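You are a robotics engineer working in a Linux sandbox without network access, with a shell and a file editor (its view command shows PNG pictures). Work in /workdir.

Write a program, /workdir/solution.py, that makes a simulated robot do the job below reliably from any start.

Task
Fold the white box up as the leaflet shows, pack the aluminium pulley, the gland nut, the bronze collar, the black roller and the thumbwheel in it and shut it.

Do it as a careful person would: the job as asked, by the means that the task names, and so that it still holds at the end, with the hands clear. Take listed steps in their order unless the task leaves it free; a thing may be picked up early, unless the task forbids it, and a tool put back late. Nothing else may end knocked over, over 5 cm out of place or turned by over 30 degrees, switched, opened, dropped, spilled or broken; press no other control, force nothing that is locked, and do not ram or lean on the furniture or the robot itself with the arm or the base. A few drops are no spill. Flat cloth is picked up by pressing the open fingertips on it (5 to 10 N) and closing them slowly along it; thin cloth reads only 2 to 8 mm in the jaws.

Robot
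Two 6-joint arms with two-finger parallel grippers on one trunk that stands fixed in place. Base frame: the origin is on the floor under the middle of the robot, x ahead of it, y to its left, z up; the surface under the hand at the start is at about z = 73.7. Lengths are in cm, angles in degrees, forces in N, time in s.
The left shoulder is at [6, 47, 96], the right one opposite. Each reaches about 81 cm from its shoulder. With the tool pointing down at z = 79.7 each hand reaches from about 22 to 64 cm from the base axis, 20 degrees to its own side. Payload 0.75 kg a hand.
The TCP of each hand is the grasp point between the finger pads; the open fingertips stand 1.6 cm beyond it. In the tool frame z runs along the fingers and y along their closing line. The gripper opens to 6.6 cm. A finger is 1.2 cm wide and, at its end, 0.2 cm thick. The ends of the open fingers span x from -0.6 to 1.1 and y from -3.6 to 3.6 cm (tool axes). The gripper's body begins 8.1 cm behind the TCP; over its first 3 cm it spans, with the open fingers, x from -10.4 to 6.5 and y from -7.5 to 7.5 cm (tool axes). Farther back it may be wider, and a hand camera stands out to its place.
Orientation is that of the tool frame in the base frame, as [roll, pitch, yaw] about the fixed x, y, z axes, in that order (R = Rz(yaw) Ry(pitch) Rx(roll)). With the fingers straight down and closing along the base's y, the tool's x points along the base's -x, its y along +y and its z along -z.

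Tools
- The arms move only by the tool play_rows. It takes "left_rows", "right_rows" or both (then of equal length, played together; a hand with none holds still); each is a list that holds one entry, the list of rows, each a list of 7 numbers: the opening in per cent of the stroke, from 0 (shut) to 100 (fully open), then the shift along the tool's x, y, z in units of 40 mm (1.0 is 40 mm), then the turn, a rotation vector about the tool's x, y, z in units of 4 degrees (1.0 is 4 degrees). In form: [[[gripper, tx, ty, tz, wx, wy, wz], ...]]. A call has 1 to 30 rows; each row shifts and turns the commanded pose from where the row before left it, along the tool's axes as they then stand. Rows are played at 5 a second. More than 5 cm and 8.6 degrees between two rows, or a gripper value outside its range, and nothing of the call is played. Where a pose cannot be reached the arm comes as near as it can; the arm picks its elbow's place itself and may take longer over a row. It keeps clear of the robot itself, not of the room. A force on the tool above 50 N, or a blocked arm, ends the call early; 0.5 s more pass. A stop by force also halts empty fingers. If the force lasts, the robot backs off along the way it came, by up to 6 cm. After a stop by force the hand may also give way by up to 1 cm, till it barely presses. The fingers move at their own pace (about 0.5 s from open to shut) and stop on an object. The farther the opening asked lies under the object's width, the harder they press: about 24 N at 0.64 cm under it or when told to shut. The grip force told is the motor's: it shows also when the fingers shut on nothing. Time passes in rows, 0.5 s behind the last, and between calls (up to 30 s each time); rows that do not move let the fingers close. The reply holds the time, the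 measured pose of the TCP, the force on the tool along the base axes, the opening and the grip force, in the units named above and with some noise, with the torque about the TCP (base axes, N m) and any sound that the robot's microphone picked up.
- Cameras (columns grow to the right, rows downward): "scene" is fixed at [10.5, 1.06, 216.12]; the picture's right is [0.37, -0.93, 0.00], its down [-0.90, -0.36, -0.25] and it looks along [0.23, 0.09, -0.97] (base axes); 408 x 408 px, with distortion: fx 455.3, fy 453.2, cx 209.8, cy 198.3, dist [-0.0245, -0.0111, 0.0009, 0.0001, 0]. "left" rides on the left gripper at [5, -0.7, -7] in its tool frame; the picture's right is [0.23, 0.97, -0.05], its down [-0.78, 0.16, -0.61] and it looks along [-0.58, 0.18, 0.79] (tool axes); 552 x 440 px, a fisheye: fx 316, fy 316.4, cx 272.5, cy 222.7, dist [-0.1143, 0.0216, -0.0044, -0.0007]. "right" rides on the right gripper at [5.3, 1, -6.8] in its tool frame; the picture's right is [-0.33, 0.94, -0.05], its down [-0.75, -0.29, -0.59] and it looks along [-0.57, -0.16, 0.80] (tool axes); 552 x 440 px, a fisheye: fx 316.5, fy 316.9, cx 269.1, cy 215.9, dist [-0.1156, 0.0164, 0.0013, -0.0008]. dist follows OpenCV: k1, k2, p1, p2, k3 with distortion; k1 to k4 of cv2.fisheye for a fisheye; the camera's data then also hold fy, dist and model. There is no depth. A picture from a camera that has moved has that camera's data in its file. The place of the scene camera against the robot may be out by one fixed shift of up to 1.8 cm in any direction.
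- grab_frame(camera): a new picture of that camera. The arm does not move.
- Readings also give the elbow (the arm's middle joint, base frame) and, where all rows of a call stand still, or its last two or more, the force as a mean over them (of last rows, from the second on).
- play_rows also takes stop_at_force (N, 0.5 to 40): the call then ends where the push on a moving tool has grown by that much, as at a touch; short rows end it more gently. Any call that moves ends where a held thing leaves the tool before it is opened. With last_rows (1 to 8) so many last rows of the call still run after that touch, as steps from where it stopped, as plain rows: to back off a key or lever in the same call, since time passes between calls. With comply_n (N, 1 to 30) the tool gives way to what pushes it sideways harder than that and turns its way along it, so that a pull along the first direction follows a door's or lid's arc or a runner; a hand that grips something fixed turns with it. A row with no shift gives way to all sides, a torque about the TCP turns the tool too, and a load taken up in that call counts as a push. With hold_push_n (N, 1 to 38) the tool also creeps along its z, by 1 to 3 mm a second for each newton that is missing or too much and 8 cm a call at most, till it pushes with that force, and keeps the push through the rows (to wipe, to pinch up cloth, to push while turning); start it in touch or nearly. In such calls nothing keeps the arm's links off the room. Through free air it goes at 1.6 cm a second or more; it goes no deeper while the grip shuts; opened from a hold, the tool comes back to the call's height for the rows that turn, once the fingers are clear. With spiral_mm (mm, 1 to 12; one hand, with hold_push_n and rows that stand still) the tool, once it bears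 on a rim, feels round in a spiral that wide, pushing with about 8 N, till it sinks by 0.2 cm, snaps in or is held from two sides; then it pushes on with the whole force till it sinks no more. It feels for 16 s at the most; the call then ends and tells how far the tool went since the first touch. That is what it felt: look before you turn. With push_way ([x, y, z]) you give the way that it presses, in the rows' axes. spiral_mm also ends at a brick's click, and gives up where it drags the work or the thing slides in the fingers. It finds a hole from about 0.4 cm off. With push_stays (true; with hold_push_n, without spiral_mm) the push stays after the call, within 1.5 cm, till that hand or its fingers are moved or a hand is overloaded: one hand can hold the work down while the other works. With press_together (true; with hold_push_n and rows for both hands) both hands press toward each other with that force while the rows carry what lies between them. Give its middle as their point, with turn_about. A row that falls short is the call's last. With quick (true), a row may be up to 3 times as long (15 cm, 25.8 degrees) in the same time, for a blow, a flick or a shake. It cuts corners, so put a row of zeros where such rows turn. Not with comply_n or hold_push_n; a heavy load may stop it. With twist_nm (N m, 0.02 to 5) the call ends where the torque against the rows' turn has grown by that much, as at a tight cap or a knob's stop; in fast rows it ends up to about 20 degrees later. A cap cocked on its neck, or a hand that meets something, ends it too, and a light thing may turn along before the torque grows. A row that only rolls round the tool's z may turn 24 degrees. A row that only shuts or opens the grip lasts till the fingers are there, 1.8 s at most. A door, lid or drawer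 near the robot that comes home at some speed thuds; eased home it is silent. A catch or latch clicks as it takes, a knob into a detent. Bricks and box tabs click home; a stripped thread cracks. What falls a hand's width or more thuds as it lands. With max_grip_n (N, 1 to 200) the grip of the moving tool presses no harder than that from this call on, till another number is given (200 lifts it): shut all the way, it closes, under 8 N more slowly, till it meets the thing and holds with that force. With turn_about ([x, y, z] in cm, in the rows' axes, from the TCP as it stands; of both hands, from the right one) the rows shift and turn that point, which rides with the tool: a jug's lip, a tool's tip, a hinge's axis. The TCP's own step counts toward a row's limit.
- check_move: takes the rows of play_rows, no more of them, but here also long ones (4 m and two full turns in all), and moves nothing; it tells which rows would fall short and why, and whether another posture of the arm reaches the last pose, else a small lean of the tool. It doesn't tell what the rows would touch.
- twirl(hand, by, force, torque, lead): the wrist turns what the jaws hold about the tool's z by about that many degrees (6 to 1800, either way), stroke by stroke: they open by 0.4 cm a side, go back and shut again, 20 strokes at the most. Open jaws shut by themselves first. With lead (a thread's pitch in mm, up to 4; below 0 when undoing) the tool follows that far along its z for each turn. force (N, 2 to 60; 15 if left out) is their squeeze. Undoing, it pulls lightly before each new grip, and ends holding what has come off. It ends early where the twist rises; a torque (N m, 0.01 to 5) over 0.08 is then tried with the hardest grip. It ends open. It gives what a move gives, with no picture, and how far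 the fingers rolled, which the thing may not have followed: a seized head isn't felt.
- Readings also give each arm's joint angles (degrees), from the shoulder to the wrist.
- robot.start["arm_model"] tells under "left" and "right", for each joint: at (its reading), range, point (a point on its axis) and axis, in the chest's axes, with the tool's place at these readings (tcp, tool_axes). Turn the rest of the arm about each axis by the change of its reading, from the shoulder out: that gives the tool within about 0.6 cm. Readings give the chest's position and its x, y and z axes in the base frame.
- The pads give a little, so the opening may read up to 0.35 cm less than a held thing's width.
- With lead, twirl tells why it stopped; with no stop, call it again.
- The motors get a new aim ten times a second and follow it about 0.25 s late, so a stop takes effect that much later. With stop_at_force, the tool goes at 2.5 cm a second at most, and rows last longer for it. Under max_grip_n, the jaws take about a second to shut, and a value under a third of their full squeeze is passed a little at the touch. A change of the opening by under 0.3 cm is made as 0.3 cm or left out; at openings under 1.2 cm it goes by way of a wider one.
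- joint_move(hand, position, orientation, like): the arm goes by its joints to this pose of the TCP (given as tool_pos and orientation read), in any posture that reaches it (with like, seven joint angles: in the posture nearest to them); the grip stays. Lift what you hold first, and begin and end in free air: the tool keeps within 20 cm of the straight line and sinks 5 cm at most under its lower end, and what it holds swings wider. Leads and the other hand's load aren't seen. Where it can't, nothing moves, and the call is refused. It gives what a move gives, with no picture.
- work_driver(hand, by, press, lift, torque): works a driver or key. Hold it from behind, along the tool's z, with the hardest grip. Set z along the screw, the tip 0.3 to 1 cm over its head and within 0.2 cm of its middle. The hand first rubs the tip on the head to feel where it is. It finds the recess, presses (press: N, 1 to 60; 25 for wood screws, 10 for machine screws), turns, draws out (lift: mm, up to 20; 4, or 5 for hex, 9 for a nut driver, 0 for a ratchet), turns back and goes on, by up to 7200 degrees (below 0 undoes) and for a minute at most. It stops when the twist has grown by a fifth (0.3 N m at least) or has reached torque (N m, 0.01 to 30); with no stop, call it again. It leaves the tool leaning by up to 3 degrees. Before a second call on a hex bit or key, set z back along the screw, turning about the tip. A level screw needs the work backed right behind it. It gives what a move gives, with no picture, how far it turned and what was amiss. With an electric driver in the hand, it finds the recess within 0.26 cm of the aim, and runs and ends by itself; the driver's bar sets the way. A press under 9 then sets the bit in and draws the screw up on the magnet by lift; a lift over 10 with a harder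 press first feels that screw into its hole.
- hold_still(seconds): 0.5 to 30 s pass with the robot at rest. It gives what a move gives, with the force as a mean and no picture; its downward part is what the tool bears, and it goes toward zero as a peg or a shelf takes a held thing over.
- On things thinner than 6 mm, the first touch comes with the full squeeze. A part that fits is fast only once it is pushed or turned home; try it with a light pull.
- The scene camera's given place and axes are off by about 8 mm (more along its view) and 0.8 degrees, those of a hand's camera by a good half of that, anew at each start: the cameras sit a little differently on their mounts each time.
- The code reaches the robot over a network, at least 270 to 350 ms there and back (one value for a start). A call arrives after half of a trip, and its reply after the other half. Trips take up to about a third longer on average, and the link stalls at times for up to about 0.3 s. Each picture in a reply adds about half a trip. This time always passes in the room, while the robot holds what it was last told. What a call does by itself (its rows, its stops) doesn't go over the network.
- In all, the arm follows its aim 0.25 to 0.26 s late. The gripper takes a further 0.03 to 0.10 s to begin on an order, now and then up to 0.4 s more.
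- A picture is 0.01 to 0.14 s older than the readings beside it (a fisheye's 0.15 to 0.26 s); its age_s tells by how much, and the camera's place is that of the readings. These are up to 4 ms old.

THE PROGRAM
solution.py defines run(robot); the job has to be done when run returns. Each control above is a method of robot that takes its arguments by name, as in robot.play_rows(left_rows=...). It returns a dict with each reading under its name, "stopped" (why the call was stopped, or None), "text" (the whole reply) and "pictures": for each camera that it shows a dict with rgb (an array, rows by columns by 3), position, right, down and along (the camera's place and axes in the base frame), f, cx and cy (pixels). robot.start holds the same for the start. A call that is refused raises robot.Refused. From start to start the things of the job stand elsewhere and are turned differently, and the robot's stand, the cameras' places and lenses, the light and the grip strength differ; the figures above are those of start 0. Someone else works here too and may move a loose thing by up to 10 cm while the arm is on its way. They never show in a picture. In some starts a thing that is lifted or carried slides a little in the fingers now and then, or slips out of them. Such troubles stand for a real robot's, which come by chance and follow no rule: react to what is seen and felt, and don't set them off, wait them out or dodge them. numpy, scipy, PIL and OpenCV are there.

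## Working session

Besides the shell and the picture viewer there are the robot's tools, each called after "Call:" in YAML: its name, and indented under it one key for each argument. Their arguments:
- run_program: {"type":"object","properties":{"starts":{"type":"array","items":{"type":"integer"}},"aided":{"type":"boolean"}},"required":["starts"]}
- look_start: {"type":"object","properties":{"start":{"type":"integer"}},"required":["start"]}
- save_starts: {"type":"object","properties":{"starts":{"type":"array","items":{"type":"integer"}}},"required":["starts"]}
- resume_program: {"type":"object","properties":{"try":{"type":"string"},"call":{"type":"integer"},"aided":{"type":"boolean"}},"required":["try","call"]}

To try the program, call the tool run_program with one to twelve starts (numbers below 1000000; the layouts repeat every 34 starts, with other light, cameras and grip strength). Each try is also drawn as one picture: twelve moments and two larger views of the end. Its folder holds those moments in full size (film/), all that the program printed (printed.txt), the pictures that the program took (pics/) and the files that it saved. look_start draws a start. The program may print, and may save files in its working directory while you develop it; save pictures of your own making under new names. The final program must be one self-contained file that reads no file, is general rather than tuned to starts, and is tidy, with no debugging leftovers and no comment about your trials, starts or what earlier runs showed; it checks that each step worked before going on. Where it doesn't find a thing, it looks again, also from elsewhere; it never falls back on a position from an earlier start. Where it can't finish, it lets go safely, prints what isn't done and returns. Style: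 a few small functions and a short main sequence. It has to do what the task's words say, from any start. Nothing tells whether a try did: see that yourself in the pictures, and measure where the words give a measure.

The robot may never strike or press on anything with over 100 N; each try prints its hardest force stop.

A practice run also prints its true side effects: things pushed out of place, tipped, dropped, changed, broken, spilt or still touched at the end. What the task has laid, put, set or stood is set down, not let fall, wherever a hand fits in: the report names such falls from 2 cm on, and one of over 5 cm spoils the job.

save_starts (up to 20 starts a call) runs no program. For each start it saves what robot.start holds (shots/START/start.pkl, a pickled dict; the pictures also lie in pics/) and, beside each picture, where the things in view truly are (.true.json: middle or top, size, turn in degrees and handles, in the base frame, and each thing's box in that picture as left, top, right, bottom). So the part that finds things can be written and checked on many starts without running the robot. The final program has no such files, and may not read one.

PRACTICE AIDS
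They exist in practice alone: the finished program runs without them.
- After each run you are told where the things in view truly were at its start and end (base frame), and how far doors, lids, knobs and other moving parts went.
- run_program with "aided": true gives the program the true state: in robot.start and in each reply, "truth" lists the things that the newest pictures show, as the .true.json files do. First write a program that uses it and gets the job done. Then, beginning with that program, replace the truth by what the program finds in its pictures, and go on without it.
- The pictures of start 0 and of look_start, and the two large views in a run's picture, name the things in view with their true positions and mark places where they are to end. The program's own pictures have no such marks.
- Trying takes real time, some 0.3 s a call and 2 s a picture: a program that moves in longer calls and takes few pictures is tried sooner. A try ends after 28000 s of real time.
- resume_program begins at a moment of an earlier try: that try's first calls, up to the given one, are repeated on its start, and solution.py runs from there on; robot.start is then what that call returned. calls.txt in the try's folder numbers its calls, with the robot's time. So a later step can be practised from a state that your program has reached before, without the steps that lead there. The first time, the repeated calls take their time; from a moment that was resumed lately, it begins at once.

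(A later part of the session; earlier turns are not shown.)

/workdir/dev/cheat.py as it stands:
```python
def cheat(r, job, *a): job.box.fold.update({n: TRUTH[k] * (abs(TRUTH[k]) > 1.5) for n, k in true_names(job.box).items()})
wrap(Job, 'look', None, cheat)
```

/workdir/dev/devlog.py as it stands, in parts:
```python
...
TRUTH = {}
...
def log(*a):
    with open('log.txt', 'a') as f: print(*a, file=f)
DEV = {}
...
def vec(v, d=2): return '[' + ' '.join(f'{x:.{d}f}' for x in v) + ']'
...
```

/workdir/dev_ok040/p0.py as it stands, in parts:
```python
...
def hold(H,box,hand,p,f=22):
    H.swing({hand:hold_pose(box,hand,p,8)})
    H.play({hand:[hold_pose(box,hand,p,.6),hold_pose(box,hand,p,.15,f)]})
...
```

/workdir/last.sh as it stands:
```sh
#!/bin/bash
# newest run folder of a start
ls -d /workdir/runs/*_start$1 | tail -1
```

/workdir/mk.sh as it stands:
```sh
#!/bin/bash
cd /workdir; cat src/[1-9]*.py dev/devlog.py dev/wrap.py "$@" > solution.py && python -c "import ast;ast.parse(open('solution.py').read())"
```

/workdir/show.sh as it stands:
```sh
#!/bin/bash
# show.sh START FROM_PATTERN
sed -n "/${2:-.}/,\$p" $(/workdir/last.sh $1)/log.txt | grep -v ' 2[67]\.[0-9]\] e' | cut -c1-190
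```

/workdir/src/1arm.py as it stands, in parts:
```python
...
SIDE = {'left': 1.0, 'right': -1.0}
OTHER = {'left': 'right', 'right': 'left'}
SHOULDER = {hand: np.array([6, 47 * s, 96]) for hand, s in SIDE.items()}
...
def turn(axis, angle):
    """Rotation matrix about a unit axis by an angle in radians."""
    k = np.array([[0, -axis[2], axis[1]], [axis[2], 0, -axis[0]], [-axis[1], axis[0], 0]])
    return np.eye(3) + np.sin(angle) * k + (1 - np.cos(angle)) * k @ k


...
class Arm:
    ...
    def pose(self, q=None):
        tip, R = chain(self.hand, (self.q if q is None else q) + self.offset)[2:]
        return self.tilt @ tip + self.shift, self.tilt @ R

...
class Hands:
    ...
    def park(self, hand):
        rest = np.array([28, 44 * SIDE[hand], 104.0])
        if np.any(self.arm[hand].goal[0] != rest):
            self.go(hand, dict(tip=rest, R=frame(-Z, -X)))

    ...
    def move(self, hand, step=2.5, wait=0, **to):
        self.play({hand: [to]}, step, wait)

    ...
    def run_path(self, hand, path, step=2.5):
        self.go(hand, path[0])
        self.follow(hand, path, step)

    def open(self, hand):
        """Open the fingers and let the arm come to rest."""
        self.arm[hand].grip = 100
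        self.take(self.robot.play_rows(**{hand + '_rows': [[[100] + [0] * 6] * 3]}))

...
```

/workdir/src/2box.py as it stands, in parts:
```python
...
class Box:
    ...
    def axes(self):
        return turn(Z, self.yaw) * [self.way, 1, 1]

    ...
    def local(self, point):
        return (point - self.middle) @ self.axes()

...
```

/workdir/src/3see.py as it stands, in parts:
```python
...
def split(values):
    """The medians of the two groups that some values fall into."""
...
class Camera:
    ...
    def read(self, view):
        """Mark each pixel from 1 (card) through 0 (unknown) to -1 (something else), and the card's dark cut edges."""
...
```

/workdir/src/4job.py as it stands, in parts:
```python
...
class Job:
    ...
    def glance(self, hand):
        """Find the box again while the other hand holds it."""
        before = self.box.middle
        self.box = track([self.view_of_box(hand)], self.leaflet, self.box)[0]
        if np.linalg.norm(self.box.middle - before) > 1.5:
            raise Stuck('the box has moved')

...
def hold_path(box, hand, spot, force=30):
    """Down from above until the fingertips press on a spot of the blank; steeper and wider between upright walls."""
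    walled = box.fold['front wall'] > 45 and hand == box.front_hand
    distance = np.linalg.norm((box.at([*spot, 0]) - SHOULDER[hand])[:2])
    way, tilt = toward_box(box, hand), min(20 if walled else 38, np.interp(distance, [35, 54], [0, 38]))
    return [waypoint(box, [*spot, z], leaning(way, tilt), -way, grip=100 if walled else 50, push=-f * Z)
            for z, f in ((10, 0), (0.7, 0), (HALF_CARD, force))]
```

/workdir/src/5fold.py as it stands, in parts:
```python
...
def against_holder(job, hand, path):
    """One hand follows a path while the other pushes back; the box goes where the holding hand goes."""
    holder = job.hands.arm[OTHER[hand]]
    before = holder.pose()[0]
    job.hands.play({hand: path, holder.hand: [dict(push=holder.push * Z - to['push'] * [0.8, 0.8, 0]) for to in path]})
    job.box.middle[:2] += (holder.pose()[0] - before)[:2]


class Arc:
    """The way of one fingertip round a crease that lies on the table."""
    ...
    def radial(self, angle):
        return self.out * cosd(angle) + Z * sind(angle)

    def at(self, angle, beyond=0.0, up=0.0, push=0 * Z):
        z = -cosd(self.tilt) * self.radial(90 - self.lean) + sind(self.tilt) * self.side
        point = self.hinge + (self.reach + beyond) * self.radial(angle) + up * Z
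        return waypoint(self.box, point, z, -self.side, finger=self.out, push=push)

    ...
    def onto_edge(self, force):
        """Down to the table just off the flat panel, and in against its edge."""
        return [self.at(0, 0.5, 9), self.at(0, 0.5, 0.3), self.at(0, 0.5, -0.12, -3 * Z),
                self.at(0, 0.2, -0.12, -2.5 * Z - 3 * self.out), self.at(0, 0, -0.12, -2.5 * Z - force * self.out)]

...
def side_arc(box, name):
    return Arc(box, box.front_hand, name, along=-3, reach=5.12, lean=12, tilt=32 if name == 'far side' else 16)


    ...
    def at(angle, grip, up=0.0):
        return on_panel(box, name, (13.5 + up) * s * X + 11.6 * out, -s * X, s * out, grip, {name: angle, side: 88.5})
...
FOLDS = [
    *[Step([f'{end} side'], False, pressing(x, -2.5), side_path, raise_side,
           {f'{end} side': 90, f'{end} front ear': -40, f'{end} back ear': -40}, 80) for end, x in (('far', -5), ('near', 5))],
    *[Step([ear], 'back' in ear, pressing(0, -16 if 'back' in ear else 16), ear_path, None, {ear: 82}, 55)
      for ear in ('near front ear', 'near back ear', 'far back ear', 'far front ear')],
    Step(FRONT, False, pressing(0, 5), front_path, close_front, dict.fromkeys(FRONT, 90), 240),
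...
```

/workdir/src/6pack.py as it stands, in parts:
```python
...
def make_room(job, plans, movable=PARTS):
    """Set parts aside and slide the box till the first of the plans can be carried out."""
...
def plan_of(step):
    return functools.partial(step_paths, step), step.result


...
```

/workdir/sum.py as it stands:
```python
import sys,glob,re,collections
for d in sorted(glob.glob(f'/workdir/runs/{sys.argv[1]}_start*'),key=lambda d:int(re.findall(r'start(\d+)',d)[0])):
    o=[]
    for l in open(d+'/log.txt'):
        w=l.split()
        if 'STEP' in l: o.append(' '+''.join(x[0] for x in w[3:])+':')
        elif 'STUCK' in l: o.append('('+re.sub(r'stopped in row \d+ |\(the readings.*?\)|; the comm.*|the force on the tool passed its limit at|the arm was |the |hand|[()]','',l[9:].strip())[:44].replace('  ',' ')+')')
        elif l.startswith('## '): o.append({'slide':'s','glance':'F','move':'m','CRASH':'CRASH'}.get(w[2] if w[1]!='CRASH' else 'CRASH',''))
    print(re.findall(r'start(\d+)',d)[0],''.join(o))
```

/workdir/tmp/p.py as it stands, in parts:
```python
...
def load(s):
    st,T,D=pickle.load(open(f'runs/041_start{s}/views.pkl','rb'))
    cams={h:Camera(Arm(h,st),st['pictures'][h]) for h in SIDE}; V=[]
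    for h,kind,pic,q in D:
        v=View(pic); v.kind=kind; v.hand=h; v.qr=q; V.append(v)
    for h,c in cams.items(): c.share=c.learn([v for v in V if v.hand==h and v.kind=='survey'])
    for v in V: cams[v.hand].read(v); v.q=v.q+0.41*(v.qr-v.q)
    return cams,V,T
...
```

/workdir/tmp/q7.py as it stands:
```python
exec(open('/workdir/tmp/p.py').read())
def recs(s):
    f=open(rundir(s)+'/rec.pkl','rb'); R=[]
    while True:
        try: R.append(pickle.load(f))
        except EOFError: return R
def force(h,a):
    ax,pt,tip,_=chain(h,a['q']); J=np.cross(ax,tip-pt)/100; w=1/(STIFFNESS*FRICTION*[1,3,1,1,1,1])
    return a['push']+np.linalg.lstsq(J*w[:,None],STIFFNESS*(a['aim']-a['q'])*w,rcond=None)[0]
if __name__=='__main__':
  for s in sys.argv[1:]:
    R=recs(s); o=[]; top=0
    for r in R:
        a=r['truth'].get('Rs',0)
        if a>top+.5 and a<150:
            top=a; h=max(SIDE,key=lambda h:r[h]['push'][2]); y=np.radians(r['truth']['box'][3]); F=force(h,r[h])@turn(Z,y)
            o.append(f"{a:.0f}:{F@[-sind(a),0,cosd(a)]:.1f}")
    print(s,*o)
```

```bash
cd /workdir && cat > dev/y0.py <<'E'
def note(job, hand, label, *keys):
    a, b = job.hands.arm[hand], job.box; p, R = a.pose(); A = b.axes()
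    o = job.hands.arm[OTHER[hand]]
    log('@', label, 'at', vec(b.local(p)), 'e', vec((p - a.goal[0]) @ A), 'push', vec(a.push @ A, 0), 'F', vec(a.force @ A, 0), f'w{a.width:.1f}', 'h', vec(b.local(o.pose()[0])[:2], 1), *[f'{k}={TRUTH[k]:.0f}' for k in keys])
def press(job, hand, push):
    arm = job.hands.arm[hand]; arm.goal, arm.aim = arm.pose(), arm.q
    against_holder(job, hand, [dict(push=job.box.axes() @ push)])
E
cat dev/y0.py > dev/y2.py; cat >> dev/y2.py <<'E'
def experiment(job):
    hands = job.hands
    for h in SIDE: hands.park(h)
    if DEV['start'] == '8':
        step = FOLDS[0]; hand = job.box.front_hand
        make_room(job, [plan_of(s) for s in FOLDS], ())
        hands.run_path(OTHER[hand], step.hold(job.box, OTHER[hand])); job.glance(hand)
        arc = side_arc(job.box, 'far side'); forces = (4, 6, 8, 12, 16, 18, 20, 22, 24, 26, 28); top = 42
    else:
        hand = job.box.lid_hand
        make_room(job, [plan_of(s) for s in FOLDS[7:]], ())
        hands.run_path(OTHER[hand], hold_path(job.box, OTHER[hand], (0, -2.5))); job.glance(hand)
        arc = Arc(job.box, hand, 'lid', 0, 19.54, 25, moment=8); forces = (4, 6, 8, 11); top = 70
    path = arc.onto_edge(0)[:3]; hands.run_path(hand, path); note(job, hand, 'land')
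    for f in forces:
        press(job, hand, -2.5 * Z - f * arc.out); note(job, hand, f, 'Rs', 'Lid')
    arm = hands.arm[hand]
    d = job.box.local(arm.pose()[0]) - job.box.local(arc.at(0, 0, -0.12)['tip']); log('@ off', vec(d), np.linalg.norm((arm.pose()[0] - SHOULDER[hand])[:2]).round())
    arc.hinge = arc.hinge + d; lift = 0.8 * arc.moment / arc.reach
    for a in np.linspace(0, top, 11)[1:]:
        against_holder(job, hand, [arc.at(t, 0, -0.12, lift * arc.radial(t + 90) - f * arc.radial(t)) for t in (a - top / 20, a)])
        e = (arm.pose()[0] - arm.goal[0]) @ job.box.axes()
        note(job, hand, f'a{a:.0f} r{e @ arc.radial(a):.2f}', 'Rs', 'B', 'Lid', 'Fl')
    against_holder(job, hand, [arc.at(top, 0.2), arc.at(top, 1.3), arc.at(top / 2, 1.3)]); note(job, hand, 'free', 'Rs', 'B', 'Lid', 'Fl')
    hands.move(hand, wait=10); note(job, hand, 'free', 'Rs', 'B', 'Lid', 'Fl')
E
python mkx.py dev/y2.py 8 3 15 16 2
```

```text
(no output)
```

Call:
run_program:
  starts: [8,3,16]
  aided: true

```text
start 8: the program ran to its end; ended at 80 s after 50 calls; force stops 0; side effects: sample box is still touched; picture: runs/046_start8/film.png
truly, at the start (base frame, cm): white box middle [42.7, 7.3, 74.7], turned -13.0 degrees; aluminium pulley middle [47.4, 45.8, 75.5], turned -64.0 degrees; white box inside top [42.8, 7.5, 74.9], turned -13.0 degrees; gland nut middle [45.3, -24.3, 75.5], turned -122.0 degrees; bronze collar middle [59.8, 39.2, 75.6], turned -95.0 degrees; black roller middle [30.6, -29.8, 75.5], turned 140.0 degrees; thumbwheel middle [35.3, -17.7, 75.4], turned -39.0 degrees; white box inner wall middle [39.0, -8.7, 74.7], turned to -0.0 degrees (shut 90.0, open 0.0); white box wall top middle [39.7, -6.0, 74.7], turned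 to -0.0 degrees (shut 90.0, open 0.0); white box front wall middle [40.3, -3.2, 74.7], turned to -0.0 degrees (shut 90.0, open 0.0); white box left front ear middle [27.9, -0.3, 74.7], turned to -0.0 degrees (shut 90.0, open 0.0); white box left back ear middle [32.7, 20.5, 74.7], turned to 0.0 degrees (shut 90.0, open 0.0); white box left side middle [30.3, 10.1, 74.7], turned to 0.0 degrees (shut 90.0, open 0.0); white box left lid wing middle [36.1, 30.6, 74.7], turned to 0.0 degrees (shut 90.0, open 0.0); white box back wall middle [45.1, 17.8, 74.7], turned to -0.0 degrees (shut 90.0, open 0.0); white box right front ear middle [52.7, -6.0, 74.7], turned to -0.0 degrees (shut 90.0, open 0.0)
truly, at the end (base frame, cm): white box middle [32.3, 8.6, 74.7], turned -28.0 degrees; aluminium pulley middle [47.4, 45.8, 75.5], turned -64.0 degrees; white box inside top [32.4, 8.7, 74.9], turned -28.0 degrees; gland nut middle [45.3, -24.3, 75.5], turned -122.0 degrees; bronze collar middle [59.8, 39.2, 75.6], turned -95.0 degrees; black roller middle [30.6, -29.8, 75.5], turned 140.0 degrees; thumbwheel middle [35.3, -17.7, 75.4], turned -39.0 degrees; white box front wall middle [27.3, -0.9, 74.7], turned to 0.0 degrees (shut 90.0, open 0.0); white box right side middle [43.5, 2.6, 74.7], turned to 0.1 degrees (shut 90.0, open 0.0); white box wall top middle [25.9, -3.5, 74.7], turned to 0.0 degrees (shut 90.0, open 0.0); white box right front ear middle [38.5, -6.9, 74.7], turned to 0.0 degrees (shut 90.0, open 0.0); white box inner wall middle [24.6, -6.0, 74.7], turned to 0.0 degrees (shut 90.0, open 0.0); white box back wall middle [37.3, 18.0, 74.7], turned to 0.0 degrees (shut 90.0, open 0.0); white box left side middle [21.0, 14.5, 74.7], turned to 0.1 degrees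 (shut 90.0, open 0.0); white box left front ear middle [16.0, 5.0, 74.7], turned to -0.0 degrees (shut 90.0, open 0.0); white box right back ear middle [48.5, 12.1, 74.8], turned to 0.4 degrees (shut 90.0, open 0.0)
truly, parts that move: white box inner wall turns from 90 (shut) to 0 (open) degrees: -0 at the start, -0 to -0 on the way, 0 at the end; white box wall top turns from 90 (shut) to 0 (open) degrees: -0 at the start, -0 to -0 on the way, 0 at the end; white box front wall turns from 90 (shut) to 0 (open) degrees: -0 at the start, -0.1 to 0.7 on the way, 0 at the end; white box left front ear turns from 90 (shut) to 0 (open) degrees: -0 at the start, -0 to -0 on the way, -0 at the end; white box left back ear turns from 90 (shut) to 0 (open) degrees: 0 at the start, 0 to 0.4 on the way, 0.4 at the end; white box left side turns from 90 (shut) to 0 (open) degrees: 0 at the start, 0 to 0.1 on the way, 0.1 at the end; white box left lid wing turns from 90 (shut) to 0 (open) degrees: 0 at the start, 0 to 0 on the way, -0 at the end; white box back wall turns from 90 (shut) to 0 (open) degrees: -0 at the start, -0.2 to -0 on the way, 0 at the end

start 3: the program ran to its end; ended at 71 s after 43 calls; force stops 0; side effects: sample box is still touched; picture: runs/046_start3/film.png
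truly, at the start (base frame, cm): white box middle [43.1, -11.1, 74.4], turned -12.0 degrees; aluminium pulley middle [46.3, -41.5, 75.2], turned 131.0 degrees; white box inside top [43.1, -11.0, 74.6], turned -12.0 degrees; gland nut middle [39.3, -45.7, 75.2], turned -118.0 degrees; bronze collar middle [65.8, -35.8, 75.3], turned -6.0 degrees; black roller middle [36.2, 22.5, 75.2], turned 140.0 degrees; thumbwheel middle [52.8, 24.6, 75.1], turned 123.0 degrees; white box inner wall middle [39.8, -27.3, 74.4], turned to -0.0 degrees (shut 90.0, open 0.0); white box wall top middle [40.4, -24.5, 74.4], turned to -0.0 degrees (shut 90.0, open 0.0); white box right front ear middle [53.4, -24.2, 74.4], turned to -0.0 degrees (shut 90.0, open 0.0); white box front wall middle [41.0, -21.7, 74.4], turned to -0.0 degrees (shut 90.0, open 0.0); white box left back ear middle [32.8, 1.9, 74.4], turned to 0.0 degrees (shut 90.0, open 0.0); white box left lid wing middle [35.9, 12.0, 74.4], turned to 0.0 degrees (shut 90.0, open 0.0); white box back wall middle [45.3, -0.6, 74.4], turned to -0.0 degrees (shut 90.0, open 0.0); white box left side middle [30.6, -8.6, 74.4], turned to 0.0 degrees (shut 90.0, open 0.0); white box lid middle [47.3, 9.4, 74.4], turned to 0.0 degrees (shut 90.0, open 0.0)
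truly, at the end (base frame, cm): white box middle [34.5, 2.3, 74.4], turned -10.0 degrees; aluminium pulley middle [46.3, -41.5, 75.2], turned 131.0 degrees; white box inside top [34.5, 2.5, 74.6], turned -10.0 degrees; gland nut middle [39.3, -45.7, 75.2], turned -118.0 degrees; bronze collar middle [65.8, -35.8, 75.3], turned -6.0 degrees; black roller middle [27.9, 33.2, 75.2], turned 151.0 degrees; thumbwheel middle [53.0, 29.4, 75.1], turned 105.0 degrees; white box lid flap middle [39.4, 31.3, 81.0], turned to 1.2 degrees (shut 90.0, open 0.0); white box front wall middle [32.7, -8.3, 74.5], turned to 0.0 degrees (shut 90.0, open 0.0); white box wall top middle [32.2, -11.1, 74.5], turned to -0.0 degrees (shut 90.0, open 0.0); white box left side middle [22.0, 4.5, 74.4], turned to 0.0 degrees (shut 90.0, open 0.0); white box right side middle [47.0, 0.2, 74.5], turned to 0.0 degrees (shut 90.0, open 0.0); white box back wall middle [36.3, 12.9, 74.4], turned to -0.0 degrees (shut 90.0, open 0.0); white box inner wall middle [31.7, -13.9, 74.5], turned to 0.0 degrees (shut 90.0, open 0.0); white box lid middle [37.9, 22.4, 77.3], turned to 22.0 degrees (shut 90.0, open 0.0); white box left front ear middle [20.2, -6.1, 74.4], turned to -0.0 degrees (shut 90.0, open 0.0)
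truly, parts that move: white box inner wall turns from 90 (shut) to 0 (open) degrees: -0 at the start, -0 to -0 on the way, 0 at the end; white box wall top turns from 90 (shut) to 0 (open) degrees: -0 at the start, -0 to -0 on the way, -0 at the end; white box right front ear turns from 90 (shut) to 0 (open) degrees: -0 at the start, -0 to -0 on the way, 0 at the end; white box front wall turns from 90 (shut) to 0 (open) degrees: -0 at the start, -0 to 0.6 on the way, 0 at the end; white box left back ear turns from 90 (shut) to 0 (open) degrees: 0 at the start, 0 to 0.7 on the way, 0.7 at the end; white box left lid wing turns from 90 (shut) to 0 (open) degrees: 0 at the start, 0 to 0 on the way, -0 at the end; white box back wall turns from 90 (shut) to 0 (open) degrees: -0 at the start, -0 to 8 on the way, -0 at the end; white box left side turns from 90 (shut) to 0 (open) degrees: 0 at the start, 0 to 0 on the way, 0 at the end

start 16: the program ran to its end; ended at 74 s after 43 calls; force stops 0; side effects: sample box is still touched; picture: runs/046_start16/film.png
truly, at the start (base frame, cm): white box middle [43.2, -6.0, 73.7], turned 29.0 degrees; aluminium pulley middle [40.2, -34.8, 74.4], turned 12.0 degrees; white box inside top [43.1, -5.9, 73.8], turned 29.0 degrees; gland nut middle [31.4, -31.3, 74.4], turned -62.0 degrees; bronze collar middle [53.2, -29.8, 74.5], turned 45.0 degrees; black roller middle [64.6, 8.9, 74.4], turned -127.0 degrees; thumbwheel middle [39.7, 35.3, 74.4], turned 120.0 degrees; white box lid middle [32.9, 12.2, 73.7], turned to -0.0 degrees (shut 90.0, open 0.0); white box back wall middle [37.9, 3.3, 73.7], turned to -0.0 degrees (shut 90.0, open 0.0); white box left front ear middle [37.4, -21.6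, 73.7], turned to -0.0 degrees (shut 90.0, open 0.0); white box lid flap middle [28.1, 20.7, 73.7], turned to 0.0 degrees (shut 90.0, open 0.0); white box right lid wing middle [42.9, 18.2, 73.7], turned to 0.0 degrees (shut 90.0, open 0.0); white box inner wall middle [51.2, -20.4, 73.7], turned to -0.0 degrees (shut 90.0, open 0.0); white box left lid wing middle [22.6, 6.8, 73.7], turned to 0.0 degrees (shut 90.0, open 0.0); white box wall top middle [49.8, -17.9, 73.7], turned to -0.0 degrees (shut 90.0, open 0.0); white box front wall middle [48.4, -15.4, 73.7], turned to -0.0 degrees (shut 90.0, open 0.0)
truly, at the end (base frame, cm): white box middle [37.8, 5.0, 73.7], turned 20.0 degrees; aluminium pulley middle [40.2, -34.8, 74.4], turned 12.0 degrees; white box inside top [37.7, 5.1, 73.8], turned 20.0 degrees; gland nut middle [31.4, -31.3, 74.4], turned -62.0 degrees; bronze collar middle [53.2, -29.8, 74.5], turned 45.0 degrees; black roller middle [64.6, 8.9, 74.4], turned -127.0 degrees; thumbwheel middle [39.7, 36.2, 74.4], turned 122.0 degrees; white box front wall middle [41.5, -5.1, 73.7], turned to 0.6 degrees (shut 90.0, open 0.0); white box wall top middle [42.5, -7.8, 73.7], turned to -0.0 degrees (shut 90.0, open 0.0); white box left side middle [25.8, 0.5, 73.7], turned to 0.0 degrees (shut 90.0, open 0.0); white box right side middle [49.7, 9.4, 73.7], turned to 0.0 degrees (shut 90.0, open 0.0); white box inner wall middle [43.5, -10.4, 73.7], turned to -0.0 degrees (shut 90.0, open 0.0); white box back wall middle [34.0, 15.0, 73.7], turned to 0.0 degrees (shut 90.0, open 0.0); white box left front ear middle [29.6, -9.5, 73.7], turned to 0.0 degrees (shut 90.0, open 0.0); white box lid flap middle [27.0, 33.7, 73.8], turned to 3.5 degrees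 (shut 90.0, open 0.0); white box right front ear middle [53.4, -0.7, 73.7], turned to 0.0 degrees (shut 90.0, open 0.0)
truly, parts that move: white box lid turns from 90 (shut) to 0 (open) degrees: -0 at the start, -0 to 8.4 on the way, -0 at the end; white box back wall turns from 90 (shut) to 0 (open) degrees: -0 at the start, -0 to 3.9 on the way, 0 at the end; white box left front ear turns from 90 (shut) to 0 (open) degrees: -0 at the start, -0 to -0 on the way, 0 at the end; white box lid flap turns from 90 (shut) to 0 (open) degrees: 0 at the start, -0.1 to 3.5 on the way, 3.5 at the end; white box right lid wing turns from 90 (shut) to 0 (open) degrees: 0 at the start, 0 to 0 on the way, -0 at the end; white box inner wall turns from 90 (shut) to 0 (open) degrees: -0 at the start, -0 to -0 on the way, -0 at the end; white box left lid wing turns from 90 (shut) to 0 (open) degrees: 0 at the start, 0 to 0 on the way, -0 at the end; white box wall top turns from 90 (shut) to 0 (open) degrees: -0 at the start, -0 to -0 on the way, -0 at the end
```

```bash
cd /workdir && for s in 8 3 16; do echo; grep '@\|CRASH\|Stuck' runs/046_start$s/log.txt | sed 's/\([ \[-]\)0\./\1./g' | cut -c3-150; done
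```

```text
land at [12.72 -2.67 .99] e [.13 -.09 .17] push [0 0 -3] F [-10 -18 10] w6.5 h [-4.9 -2.8]
4 at [12.69 -2.69 1.00] e [-.02 -.03 .01] push [-4 -0 -2] F [-1 -10 6] w6.6 h [-4.9 -2.8] Rs=0 Lid=0
6 at [12.68 -2.71 1.00] e [-.01 -.00 .00] push [-6 0 -2] F [3 -6 7] w6.6 h [-4.9 -2.8] Rs=0 Lid=0
8 at [12.50 -2.63 1.01] e [-.17 .07 .02] push [-8 -0 -2] F [-1 -16 6] w6.6 h [-4.9 -2.8] Rs=0 Lid=0
12 at [12.13 -2.52 1.00] e [-.34 .10 -.01] push [-12 0 -2] F [-0 -20 8] w6.6 h [-4.9 -2.8] Rs=0 Lid=0
16 at [12.11 -2.52 1.00] e [.00 .01 -.00] push [-16 -0 -2] F [5 -19 9] w6.6 h [-4.9 -2.8] Rs=0 Lid=0
18 at [12.09 -2.52 .99] e [-.01 -.01 -.01] push [-18 0 -2] F [7 -17 7] w6.6 h [-4.9 -2.8] Rs=-0 Lid=0
20 at [12.09 -2.51 1.01] e [-.02 -.01 .02] push [-20 0 -2] F [-1 -4 1] w6.6 h [-4.9 -2.8] Rs=0 Lid=0
22 at [12.03 -2.55 1.02] e [-.02 -.04 .01] push [-22 -0 -2] F [-1 -8 3] w6.6 h [-4.9 -2.8] Rs=0 Lid=0
24 at [12.02 -2.60 1.01] e [-.01 -.05 -.01] push [-24 0 -2] F [-0 -10 1] w6.6 h [-4.9 -2.8] Rs=0 Lid=0
26 at [11.99 -2.63 1.00] e [-.04 -.02 -.00] push [-26 0 -2] F [1 -12 2] w6.6 h [-4.9 -2.8] Rs=0 Lid=0
28 at [8.31 -2.23 1.01] e [-3.06 .94 .01] push [-28 0 -2] F [2 0 -0] w6.6 h [-4.9 -2.8] Rs=0 Lid=0
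off [-3.79 .36 .19] 63.0
a4 r-3.03 at [5.21 -1.55 1.67] e [-3.06 .67 .28] push [-28 -0 2] F [13 16 -8] w6.6 h [-4.9 -2.8] Rs=6 B=-0 Lid=0 Fl=-0
a8 r-3.12 at [5.12 -1.60 1.64] e [-3.13 .62 -.12] push [-28 0 -0] F [11 16 -9] w6.6 h [-4.9 -2.8] Rs=6 B=-0 Lid=0 Fl=-0
a13 r-4.08 at [4.09 -1.74 1.54] e [-4.05 .50 -.59] push [-28 0 -3] F [7 12 -8] w6.6 h [-4.9 -2.8] Rs=5 B=-0 Lid=0 Fl=-0
a17 r-4.13 at [4.03 -1.95 1.65] e [-4.06 .29 -.84] push [-28 0 -5] F [9 16 -9] w6.6 h [-4.9 -2.8] Rs=6 B=-0 Lid=0 Fl=-0
a21 r-4.10 at [4.02 -2.13 1.73] e [-3.96 .11 -1.12] push [-27 -0 -7] F [9 16 -8] w6.6 h [-4.9 -2.8] Rs=7 B=-0 Lid=0 Fl=-0
a25 r-4.13 at [3.96 -2.35 1.68] e [-3.86 -.13 -1.51] push [-27 0 -9] F [6 8 -8] w6.6 h [-4.9 -2.8] Rs=6 B=-0 Lid=0 Fl=-0
a29 r-4.11 at [3.96 -2.43 1.73] e [-3.71 -.21 -1.79] push [-26 -0 -11] F [8 13 -9] w6.6 h [-4.9 -2.8] Rs=6 B=-0 Lid=0 Fl=-0
a34 r-4.10 at [3.93 -2.63 1.83] e [-3.59 -.47 -2.02] push [-25 0 -12] F [8 16 -9] w6.6 h [-4.9 -2.8] Rs=7 B=-0 Lid=0 Fl=-0
a38 r-4.31 at [3.22 -2.67 2.26] e [-3.99 -.35 -1.89] push [-24 -0 -14] F [6 15 -6] w6.6 h [-4.9 -2.8] Rs=0 B=-0 Lid=0 Fl=-0
a42 r-4.24 at [3.17 -2.87 2.25] e [-3.74 -.63 -2.18] push [-23 -0 -16] F [5 16 -5] w6.6 h [-4.9 -2.8] Rs=0 B=-0 Lid=0 Fl=-0
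free at [19.67 -3.27 4.91] e [8.40 -2.84 1.48] push [0 0 0] F [-8 -12 3] w6.6 h [-4.9 -2.8] Rs=0 B=0 Lid=0 Fl=-0
free at [19.68 -3.21 4.88] e [8.41 -2.77 1.45] push [0 0 0] F [-9 -13 3] w6.6 h [-4.9 -2.8] Rs=0 B=0 Lid=0 Fl=-0

land at [-.07 30.38 1.37] e [-.07 .07 .10] push [0 0 -3] F [-1 1 12] w6.5 h [.0 -1.9]
4 at [-.08 30.36 1.38] e [.00 -.02 .01] push [0 -4 -2] F [-3 2 10] w6.6 h [.0 -1.9] Rs=0 Lid=0
6 at [-.07 30.34 1.39] e [.01 -.01 .01] push [-0 -6 -2] F [-0 6 10] w6.6 h [.0 -1.9] Rs=0 Lid=0
8 at [-.08 30.35 1.39] e [-.00 .01 -.00] push [0 -8 -2] F [-3 6 10] w6.6 h [.0 -1.9] Rs=0 Lid=0
11 at [-.08 30.35 1.39] e [.01 .01 .00] push [-0 -11 -2] F [3 11 11] w6.6 h [.0 -1.9] Rs=0 Lid=0
off [-.08 .54 .11] 37.0
a7 r-.66 at [-.33 29.58 3.56] e [-.28 -.64 -.21] push [0 -11 -1] F [-2 7 -7] w6.6 h [.0 -1.9] Rs=0 B=2 Lid=3 Fl=-0
a14 r-.59 at [-.32 29.22 5.90] e [-.23 -.55 -.22] push [-0 -11 -2] F [-3 9 -6] w6.6 h [.0 -1.9] Rs=0 B=4 Lid=7 Fl=1
a21 r-.47 at [-.32 28.64 8.12] e [-.24 -.40 -.27] push [0 -10 -4] F [-2 8 -4] w6.6 h [.0 -1.9] Rs=0 B=6 Lid=11 Fl=3
a28 r-.32 at [-.28 27.82 10.34] e [-.21 -.25 -.22] push [0 -10 -5] F [-3 11 -4] w6.6 h [.0 -1.9] Rs=0 B=8 Lid=16 Fl=5
a35 r-.30 at [-.28 26.59 12.39] e [-.19 -.22 -.21] push [0 -9 -6] F [-1 8 -2] w6.6 h [.0 -1.9] Rs=0 B=6 Lid=26 Fl=5
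a42 r-.31 at [-.29 24.91 14.46] e [-.20 -.41 -.00] push [0 -8 -7] F [0 7 -2] w6.6 h [.0 -1.9] Rs=0 B=3 Lid=36 Fl=5
a49 r-.39 at [-.28 23.15 16.04] e [-.22 -.49 -.10] push [-0 -7 -8] F [0 6 -2] w6.6 h [.0 -1.9] Rs=0 B=-0 Lid=47 Fl=5
a56 r-.32 at [-.31 21.40 17.44] e [-.22 -.34 -.15] push [0 -6 -9] F [2 5 -0] w6.6 h [.0 -1.9] Rs=0 B=-0 Lid=53 Fl=5
a63 r-.26 at [-.30 19.52 18.59] e [-.22 -.16 -.21] push [0 -5 -10] F [-1 5 -0] w6.6 h [.0 -1.9] Rs=0 B=-0 Lid=60 Fl=5
a70 r-.18 at [-.28 17.62 19.52] e [-.19 .13 -.23] push [0 -4 -10] F [-8 8 7] w6.6 h [.0 -1.9] Rs=0 B=-0 Lid=66 Fl=5
free at [.03 27.83 13.32] e [.09 -.05 -.14] push [0 0 0] F [1 -1 4] w6.6 h [.0 -1.9] Rs=0 B=-0 Lid=22 Fl=1
free at [-.01 27.81 13.28] e [.06 -.07 -.19] push [0 0 0] F [1 -1 4] w6.6 h [.0 -1.9] Rs=0 B=-0 Lid=22 Fl=1

land at [-.21 30.45 1.32] e [-.21 .14 .04] push [0 0 -3] F [-7 10 22] w6.6 h [-.1 -2.3]
4 at [-.27 30.39 1.33] e [-.03 -.00 .01] push [-0 -4 -2] F [-5 7 10] w6.6 h [-.1 -2.3] Rs=0 Lid=0
6 at [-.33 30.25 1.33] e [-.03 .01 .01] push [-0 -6 -2] F [-3 10 8] w6.6 h [-.1 -2.3] Rs=0 Lid=0
8 at [-.32 30.24 1.34] e [-.00 -.00 .00] push [-0 -8 -2] F [-2 12 6] w6.6 h [-.1 -2.3] Rs=0 Lid=0
11 at [-.03 29.71 1.36] e [-.00 -.03 .02] push [0 -11 -2] F [-0 11 4] w6.6 h [-.1 -2.3] Rs=0 Lid=0
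off [-.03 -.10 .08] 26.0
a7 r-.01 at [-.09 29.54 3.84] e [-.10 -.03 .10] push [0 -11 -1] F [-1 10 -5] w6.6 h [-.1 -2.3] Rs=0 B=2 Lid=4 Fl=-0
a14 r0.03 at [-.10 29.18 6.03] e [-.07 .05 -.06] push [0 -11 -2] F [-0 11 -6] w6.6 h [-.1 -2.3] Rs=0 B=4 Lid=8 Fl=2
a21 r-.34 at [-.07 28.04 8.31] e [-.04 -.34 -.05] push [-0 -10 -4] F [1 2 -6] w6.6 h [-.1 -2.3] Rs=0 B=0 Lid=0 Fl=4
a28 r-.45 at [-.14 26.71 10.72] e [-.16 -.61 .19] push [-0 -10 -5] F [1 -0 -6] w6.6 h [-.1 -2.3] Rs=0 B=0 Lid=-0 Fl=4
a35 r-.35 at [-.32 25.66 12.69] e [-.29 -.51 .13] push [-0 -9 -6] F [1 1 -5] w6.6 h [-.1 -2.3] Rs=0 B=0 Lid=-0 Fl=4
a42 r-.37 at [-.37 24.27 14.34] e [-.35 -.41 -.10] push [0 -8 -7] F [1 1 -6] w6.6 h [-.1 -2.3] Rs=0 B=0 Lid=-0 Fl=4
a49 r-.29 at [-.34 22.71 15.93] e [-.33 -.25 -.17] push [0 -7 -8] F [-4 6 -2] w6.6 h [-.1 -2.3] Rs=0 B=0 Lid=-0 Fl=4
a56 r-.47 at [-.41 20.90 17.13] e [-.37 -.20 -.42] push [-0 -6 -9] F [-4 6 -2] w6.6 h [-.1 -2.3] Rs=0 B=0 Lid=-0 Fl=4
a63 r-.47 at [-.52 19.06 18.23] e [-.49 .02 -.54] push [0 -5 -10] F [-3 7 -1] w6.6 h [-.1 -2.3] Rs=0 B=0 Lid=-0 Fl=4
a70 r-.60 at [-.47 16.99 19.03] e [-.46 .14 -.69] push [0 -4 -10] F [-3 6 -1] w6.6 h [-.1 -2.3] Rs=0 B=0 Lid=-0 Fl=4
free at [.11 27.25 13.61] e [.14 .01 .18] push [0 0 0] F [5 -6 -1] w6.6 h [-.1 -2.3] Rs=0 B=0 Lid=-0 Fl=4
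free at [.08 27.26 13.59] e [.10 .01 .16] push [0 0 0] F [4 -6 -1] w6.6 h [-.1 -2.3] Rs=0 B=0 Lid=-0 Fl=4
```

```bash
cd /workdir
cat > tmp/r3.py <<'E'
exec(open('/workdir/tmp/q7.py').read().split("if __name__")[0])
import glob
for d in sorted(glob.glob(f'runs/{sys.argv[1]}_start*')):
    L=[l.split() for l in open(d+'/log.txt') if l.startswith('##')]
    i=[i for i,w in enumerate(L) if ' '.join(w[2:])=='STEP front wall']
    if not i: continue
    end=([j for j in range(i[0]+1,len(L)) if L[j][2]=='STEP']+[len(L)])[0]
    js=[j for j in range(i[0],end) if L[j][2]=='glance']
    f=open(d+'/rec.pkl','rb'); A=[]
    while True:
        try: A.append(pickle.load(f))
        except EOFError: break
    for j in js[:3]:
        t0,t1=float(L[j][1]),float(L[j+1][1]) if L[j+1][1]!='CRASH' else 1e9
        R=[r for r in A if t0<r['t']<t1]; h=max(SIDE,key=lambda h:R[1][h]['push'][2])
        if R[0]['truth']['F']>20: continue
        k=[n for n,r in enumerate(R) if np.linalg.norm(r[h]['push'])>15][0]
        a=R[k][h]; s=lambda r:'/'.join(f"{r['truth'][k]:.0f}" for k in 'FTI')
        y=np.radians(R[k]['truth']['box'][3])
        print(d[5:],f"d{np.linalg.norm((a['pose'][0]-SHOULDER[h])[:2]):.0f}",s(R[0]),'e',np.round((a['pose'][0]-a['goal'][0])@turn(Z,y),2),'F',np.round(a['F']@turn(Z,y)),'->',s(R[k+1]),'end',s(R[-1]))
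E
python tmp/r3.py '04[34]'
```

```text
043_start0 d42 0/0/0 e [-0.25  0.01  0.05] F [ -6. -23.  10.] -> 0/4/12 end 51/54/49
043_start0 d43 13/85/90 e [-1.62  2.63  0.69] F [-5. -5.  1.] -> 14/85/90 end 12/96/79
043_start11 d42 0/0/0 e [-0.32  0.12  0.  ] F [ -3. -21.   9.] -> 0/9/4 end 51/55/38
043_start11 d44 14/73/38 e [-1.13  2.39  0.71] F [-2. -8.  3.] -> 21/74/38 end 18/75/38
043_start15 d43 0/-0/0 e [0.01 0.06 0.13] F [ -5. -19.  10.] -> -0/6/10 end 90/81/98
043_start16 d43 0/-0/0 e [-0.05 -0.01 -0.07] F [ -6. -20.   8.] -> 0/4/17 end 90/81/98
043_start2 d43 0/-0/0 e [-0.09  0.2  -0.05] F [ -2. -19.   8.] -> 0/4/15 end 90/81/98
043_start3 d43 0/-0/0 e [ 0.23 -0.66  0.2 ] F [ -7. -25.  15.] -> -0/2/15 end 90/70/109
043_start4 d43 0/0/0 e [-0.24  0.14 -0.1 ] F [-10. -21.   8.] -> 0/7/11 end 50/54/44
043_start4 d43 13/95/68 e [-1.92  4.11  0.38] F [-7. -5.  4.] -> 13/94/67 end 12/101/65
043_start5 d42 0/0/0 e [-0.34  0.07 -0.12] F [ -4. -21.   8.] -> 0/0/19 end 52/34/71
043_start6 d41 0/0/0 e [-0.23  0.05 -0.08] F [ -4. -21.   2.] -> 0/4/11 end 51/49/53
043_start6 d42 13/81/93 e [-1.92  3.23  0.39] F [-3. -4.  1.] -> 14/80/93 end 11/80/93
044_start0 d42 0/-0/0 e [-0.1  -0.01  0.04] F [ -5. -25.  11.] -> 0/3/12 end 90/81/98
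044_start1 d42 0/-0/0 e [ 0.08 -0.05  0.07] F [ -9. -23.   9.] -> -0/5/11 end 90/82/97
044_start12 d43 0/-0/0 e [ 0.11  0.07 -0.04] F [  6. -20.   7.] -> 0/3/19 end 45/31/74
044_start14 d42 0/0/0 e [0.19 0.06 0.04] F [  4. -21.   9.] -> -0/2/16 end 47/30/74
044_start27 d42 0/-0/0 e [0.08 0.02 0.07] F [  2. -21.  11.] -> 0/3/14 end 90/81/98
044_start3 d43 1/-0/0 e [0.07 0.31 0.18] F [ -5. -19.   7.] -> 0/10/10 end 90/70/109
044_start33 d43 0/0/0 e [-0.04  0.22  0.13] F [ -6. -20.   6.] -> -0/12/2 end 90/81/98
044_start4 d43 0/0/0 e [-0.11  0.27 -0.09] F [  0. -18.   8.] -> 0/13/4 end 50/56/56
044_start5 d42 0/-0/0 e [-0.13  0.08 -0.1 ] F [ -8. -22.   8.] -> 0/-0/-0 end 0/0/0
044_start5 d42 0/0/0 e [-0.17  0.1  -0.07] F [ -9. -24.   6.] -> 0/-0/-0 end 0/0/-0
044_start5 d42 0/0/-0 e [-0.06  0.03 -0.06] F [ -6. -26.   5.] -> 0/-0/-0 end 0/0/-0
```

```bash
cd /workdir && python sum.py 044; grep -n -A10 'def lift_edge' bak/src043/5fold.py; grep -n -A5 'def onto_edge' bak/src043/5fold.py; grep -n 'lift_edge(job' bak/src043/5fold.py; grep -n -A3 'def front_arcs' bak/src043/5fold.py; ./show.sh 5 'STEP front' | head -40
```

```text
0  fs:sF ns:sF nfe:F nbe:F fbe:msF ffe:sF fw:F bw:sF(left holds nothing)F(left holds nothing)F(left holds nothing)F(left holds nothing)sF(left holds nothing)
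1  fs:mF ns:msFF nfe:F nbe:F fbe:sF ffe:sF fw:F bw:sF(left holds nothing)F(left holds nothing)F(left holds nothing)sF(left holds nothing)F(left holds nothing)
3  fs:mmsF ns:sF nfe:F nbe:F fbe:sF ffe:sF fw:F bw:sF(left : 62 N )F(left holds nothing)F(left : 66 N )F(left : 61 N )F(left : 62 N )
4  fs:msFF ns:sF nfe:F nbe:F fbe:sF ffe:sF fw:FF bw:msF(left holds nothing)F(left holds nothing)F(left holds nothing)sF(left holds nothing)F(left holds nothing)
5  fs:msF ns:msF nfe:F nbe:F fbe:sF ffe:sF fw:FFFFF
8  fs:mmssF(right : blocked on something outside)F(right : blocked on something outside)F(right : blocked on something outside)F(right : blocked on something outside)F(right : blocked on something outside)
12  fs:sF ns:msF nfe:F nbe:F fbe:sF ffe:sF fw:FFFFF
14  fs:sF ns:msF nfe:F nbe:F fbe:sF ffe:msF fw:FFFFF
16  fs:mmmsssF ns:s(right cannot reach [51.9 -4.8 77. ])s(right cannot reach [51.9 -4.7 77. ])s(right cannot reach [52. -4.6 77. ])s(right cannot reach [51.9 -4.7 77. ])s(right cannot reach [51.9 -4.7 77. ])
27  fs:mmsF ns:msF nfe:F nbe:F fbe:sF ffe:sF fw:F bw:sF(right holds nothing)F(right holds nothing)F(right holds nothing)F(right holds nothing)F(right holds nothing)
30  fs:msF ns:s(right cannot reach [50.9 -1.6 76.9])s(right cannot reach [50.9 -1.7 76.9])s(right cannot reach [50.9 -1.6 76.9])s(right cannot reach [50.9 -1.6 76.9])s(right cannot reach [50.9 -1.6 76.9])
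33  fs:mmF ns:msF nfe:F nbe:F fbe:msF ffe:sF fw:F bw:sF(left holds nothing)F(left holds nothing)F(left holds nothing)F(left holds nothing)sF(left holds nothing)
71:def lift_edge(job, arc, force, top):
72-    """Press a pad against a flat panel's edge and carry the edge up until the crease has taken a set."""
73-    out, lift = arc.out, 0.8 * arc.moment / arc.reach
74-    against_holder(job, arc.hand, [
75-        arc.at(0, 0.9, 3), arc.at(0, 0.9, 0.3), arc.at(0, 0.8, -0.12, -4 * Z),
76-        arc.at(0, 0.3, -0.12, -4 * Z - 2 * out), arc.at(0, 0, -0.12, -4 * Z - force * out)])
77-    against_holder(job, arc.hand, [
78-        arc.at(a, 0, -0.1, lift * min(a / 10, 1) * arc.radial(a + 90) - force * arc.radial(a))
79-        for a in np.linspace(0, top, 10)] + [arc.at(top, 0.2), arc.at(top, 1.3), arc.at(top / 2, 1.3)])
80-
81-
71:def lift_edge(job, arc, force, top):
117:        lift_edge(job, arc, 18 + 2.5 * attempt, 42)
176:        lift_edge(job, top, 18 + 2 * attempt, 50)
215:        lift_edge(job, lid_arc(job.box), 9 + 1.5 * attempt, 35)
146:def front_arcs(box):
147-    return Arc(box, box.front_hand, 'wall top', 0, 5.6, 20), Arc(box, box.front_hand, 'front wall', 0, 10.4, 35, depth=2.8)
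148-
149-
### 597 STEP front wall
600 l[0.1 4.8 10.8] e[0.05 0.18 0.46] F[-6 6 3] w6.6  
604 l[0.0 4.7 0.5] e[0.01 0.10 0.05] F[-4 6 26] w3.3 box=(36.2,-2.8,73.8,3.4,0) 
## 607 glance p53 box[36.1 -2.6 3.7] err[-0.2 0.1 -0.1] F=0/0 T=-0/-0 I=0/0 cpu0.1 
610 r[0.1 -16.1 10.9] e[0.10 0.19 -0.20] F[7 6 -2] w6.6  
613 r[-0.1 -15.7 0.9] e[-0.13 0.07 -0.10] F[-7 -23 8] w6.6 box=(36.2,-2.8,73.8,3.5,0) 
618 l[-0.0 4.4 0.5] e[-0.06 -0.34 0.07] F[-1 -2 20] w3.3 r[0.1 -16.3 4.0] e[0.10 0.11 -0.04] F[1 1 3] w6.6 box=(36.2,-3.0,73.8,3.8,0) 
619 r[-0.1 -14.9 2.1] e[-0.10 0.00 -0.07] F[-6 -4 4] w6.6  
621 r[0.1 -13.2 5.3] e[0.06 0.44 0.33] F[0 -0 -6] w6.6  
622 r[0.1 -11.5 7.0] e[0.04 0.15 0.07] F[-1 -1 -6] w6.6  
624 r[0.1 -9.4 8.4] e[0.07 0.06 0.10] F[-0 -0 -6] w6.6  
626 r[0.0 -7.1 9.3] e[0.02 0.12 -0.00] F[-6 -6 1] w6.6  
627 r[0.0 -5.4 9.5] e[0.04 0.09 0.04] F[-5 -6 2] w6.6  
630 r[0.1 -14.4 13.5] e[0.10 0.08 -0.08] F[-1 0 -6] w6.6  
633 r[0.0 -16.5 2.5] e[0.00 0.03 0.08] F[-6 -3 4] w3.6  
636 r[-0.5 -8.3 6.5] e[-0.60 0.76 0.02] F[-7 -6 2] w3.6  
638 r[-0.7 -7.6 5.3] e[-0.74 0.30 -0.54] F[-6 -5 4] w3.6  
640 r[0.0 -7.3 4.3] e[0.01 -0.02 -0.10] F[-6 -5 5] w3.6  
642 r[-0.2 -8.3 2.6] e[-0.09 -0.94 -1.12] F[-7 -6 1] w3.6  
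644 r[-0.1 -7.2 3.2] e[-0.08 0.18 -0.01] F[-6 -6 2] w3.6  
645 r[0.1 -7.4 2.7] e[0.07 0.10 -0.04] F[-6 -6 2] w3.6  
646 r[0.2 -7.5 1.8] e[0.19 -0.09 0.00] F[-6 -7 2] w3.6  
648 r[0.2 -7.5 0.8] e[0.21 -0.08 0.00] F[-6 -9 2] w3.6  
649 r[0.6 -8.8 0.6] e[0.70 -0.93 -0.21] F[6 10 -5] w3.6  
650 r[0.6 -10.1 0.5] e[0.70 -0.93 -0.28] F[8 8 -4] w3.6  
652 r[1.3 -13.3 -0.0] e[1.50 -2.87 -0.52] F[3 6 14] w3.6  
655 r[0.0 -9.1 9.1] e[0.01 0.08 0.08] F[1 0 -5] w3.6  
662 r[-0.2 -8.5 4.4] e[-0.18 -1.03 -4.58] F[1 -2 -6] w6.6 Lfe=85 Ls=85 
664 r[0.2 -7.4 9.1] e[0.15 0.11 0.06] F[0 1 -5] w6.6 box=(36.2,-3.0,73.8,3.6,0) 
666 r[-10.3 -40.3 30.3] e[0.37 0.21 0.17] F[6 2 4] w6.6 box=(36.2,-3.0,73.8,3.7,0) 
670 l[0.1 4.5 10.5] e[-0.02 -0.24 0.03] F[-0 0 -6] w3.3 box=(36.2,-3.0,73.8,3.9,0) 
## 684 look p55 box[36.2 -2.9 4.1] err[-0.1 -0.1 -0.2] F=-2/0 T=1/0 I=1/0 cpu1.6 
687 l[0.1 4.8 10.7] e[0.09 0.20 0.43] F[-6 7 2] w6.6  
691 l[0.0 4.7 0.5] e[0.02 0.05 0.04] F[-5 8 29] w3.3 box=(36.3,-3.1,73.8,3.8,0) 
## 694 glance p56 box[36.2 -3.0 3.9] err[-0.2 0.1 -0.2] F=0/0 T=0/0 I=0/0 cpu0.1 
697 r[0.2 -16.1 11.0] e[0.20 0.14 -0.10] F[7 5 -2] w6.6 box=(36.3,-3.2,73.8,3.8,0) 
700 r[-0.2 -15.6 0.9] e[-0.18 0.09 -0.07] F[-7 -24 6] w6.6  
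705 l[-0.2 4.2 0.5] e[-0.13 -0.54 0.06] F[-2 -0 20] w3.3 r[0.1 -16.5 4.2] e[0.08 -0.07 0.11] F[0 1 4] w6.6 box=(36.1,-3.7,73.8,3.9,0) 
707 r[-0.0 -14.9 2.2] e[-0.04 0.02 0.06] F[-6 -3 3] w6.6  
708 r[0.2 -13.3 5.3] e[0.18 0.36 0.35] F[0 -1 -6] w6.6 box=(36.1,-3.7,73.8,4.0,0) 
```

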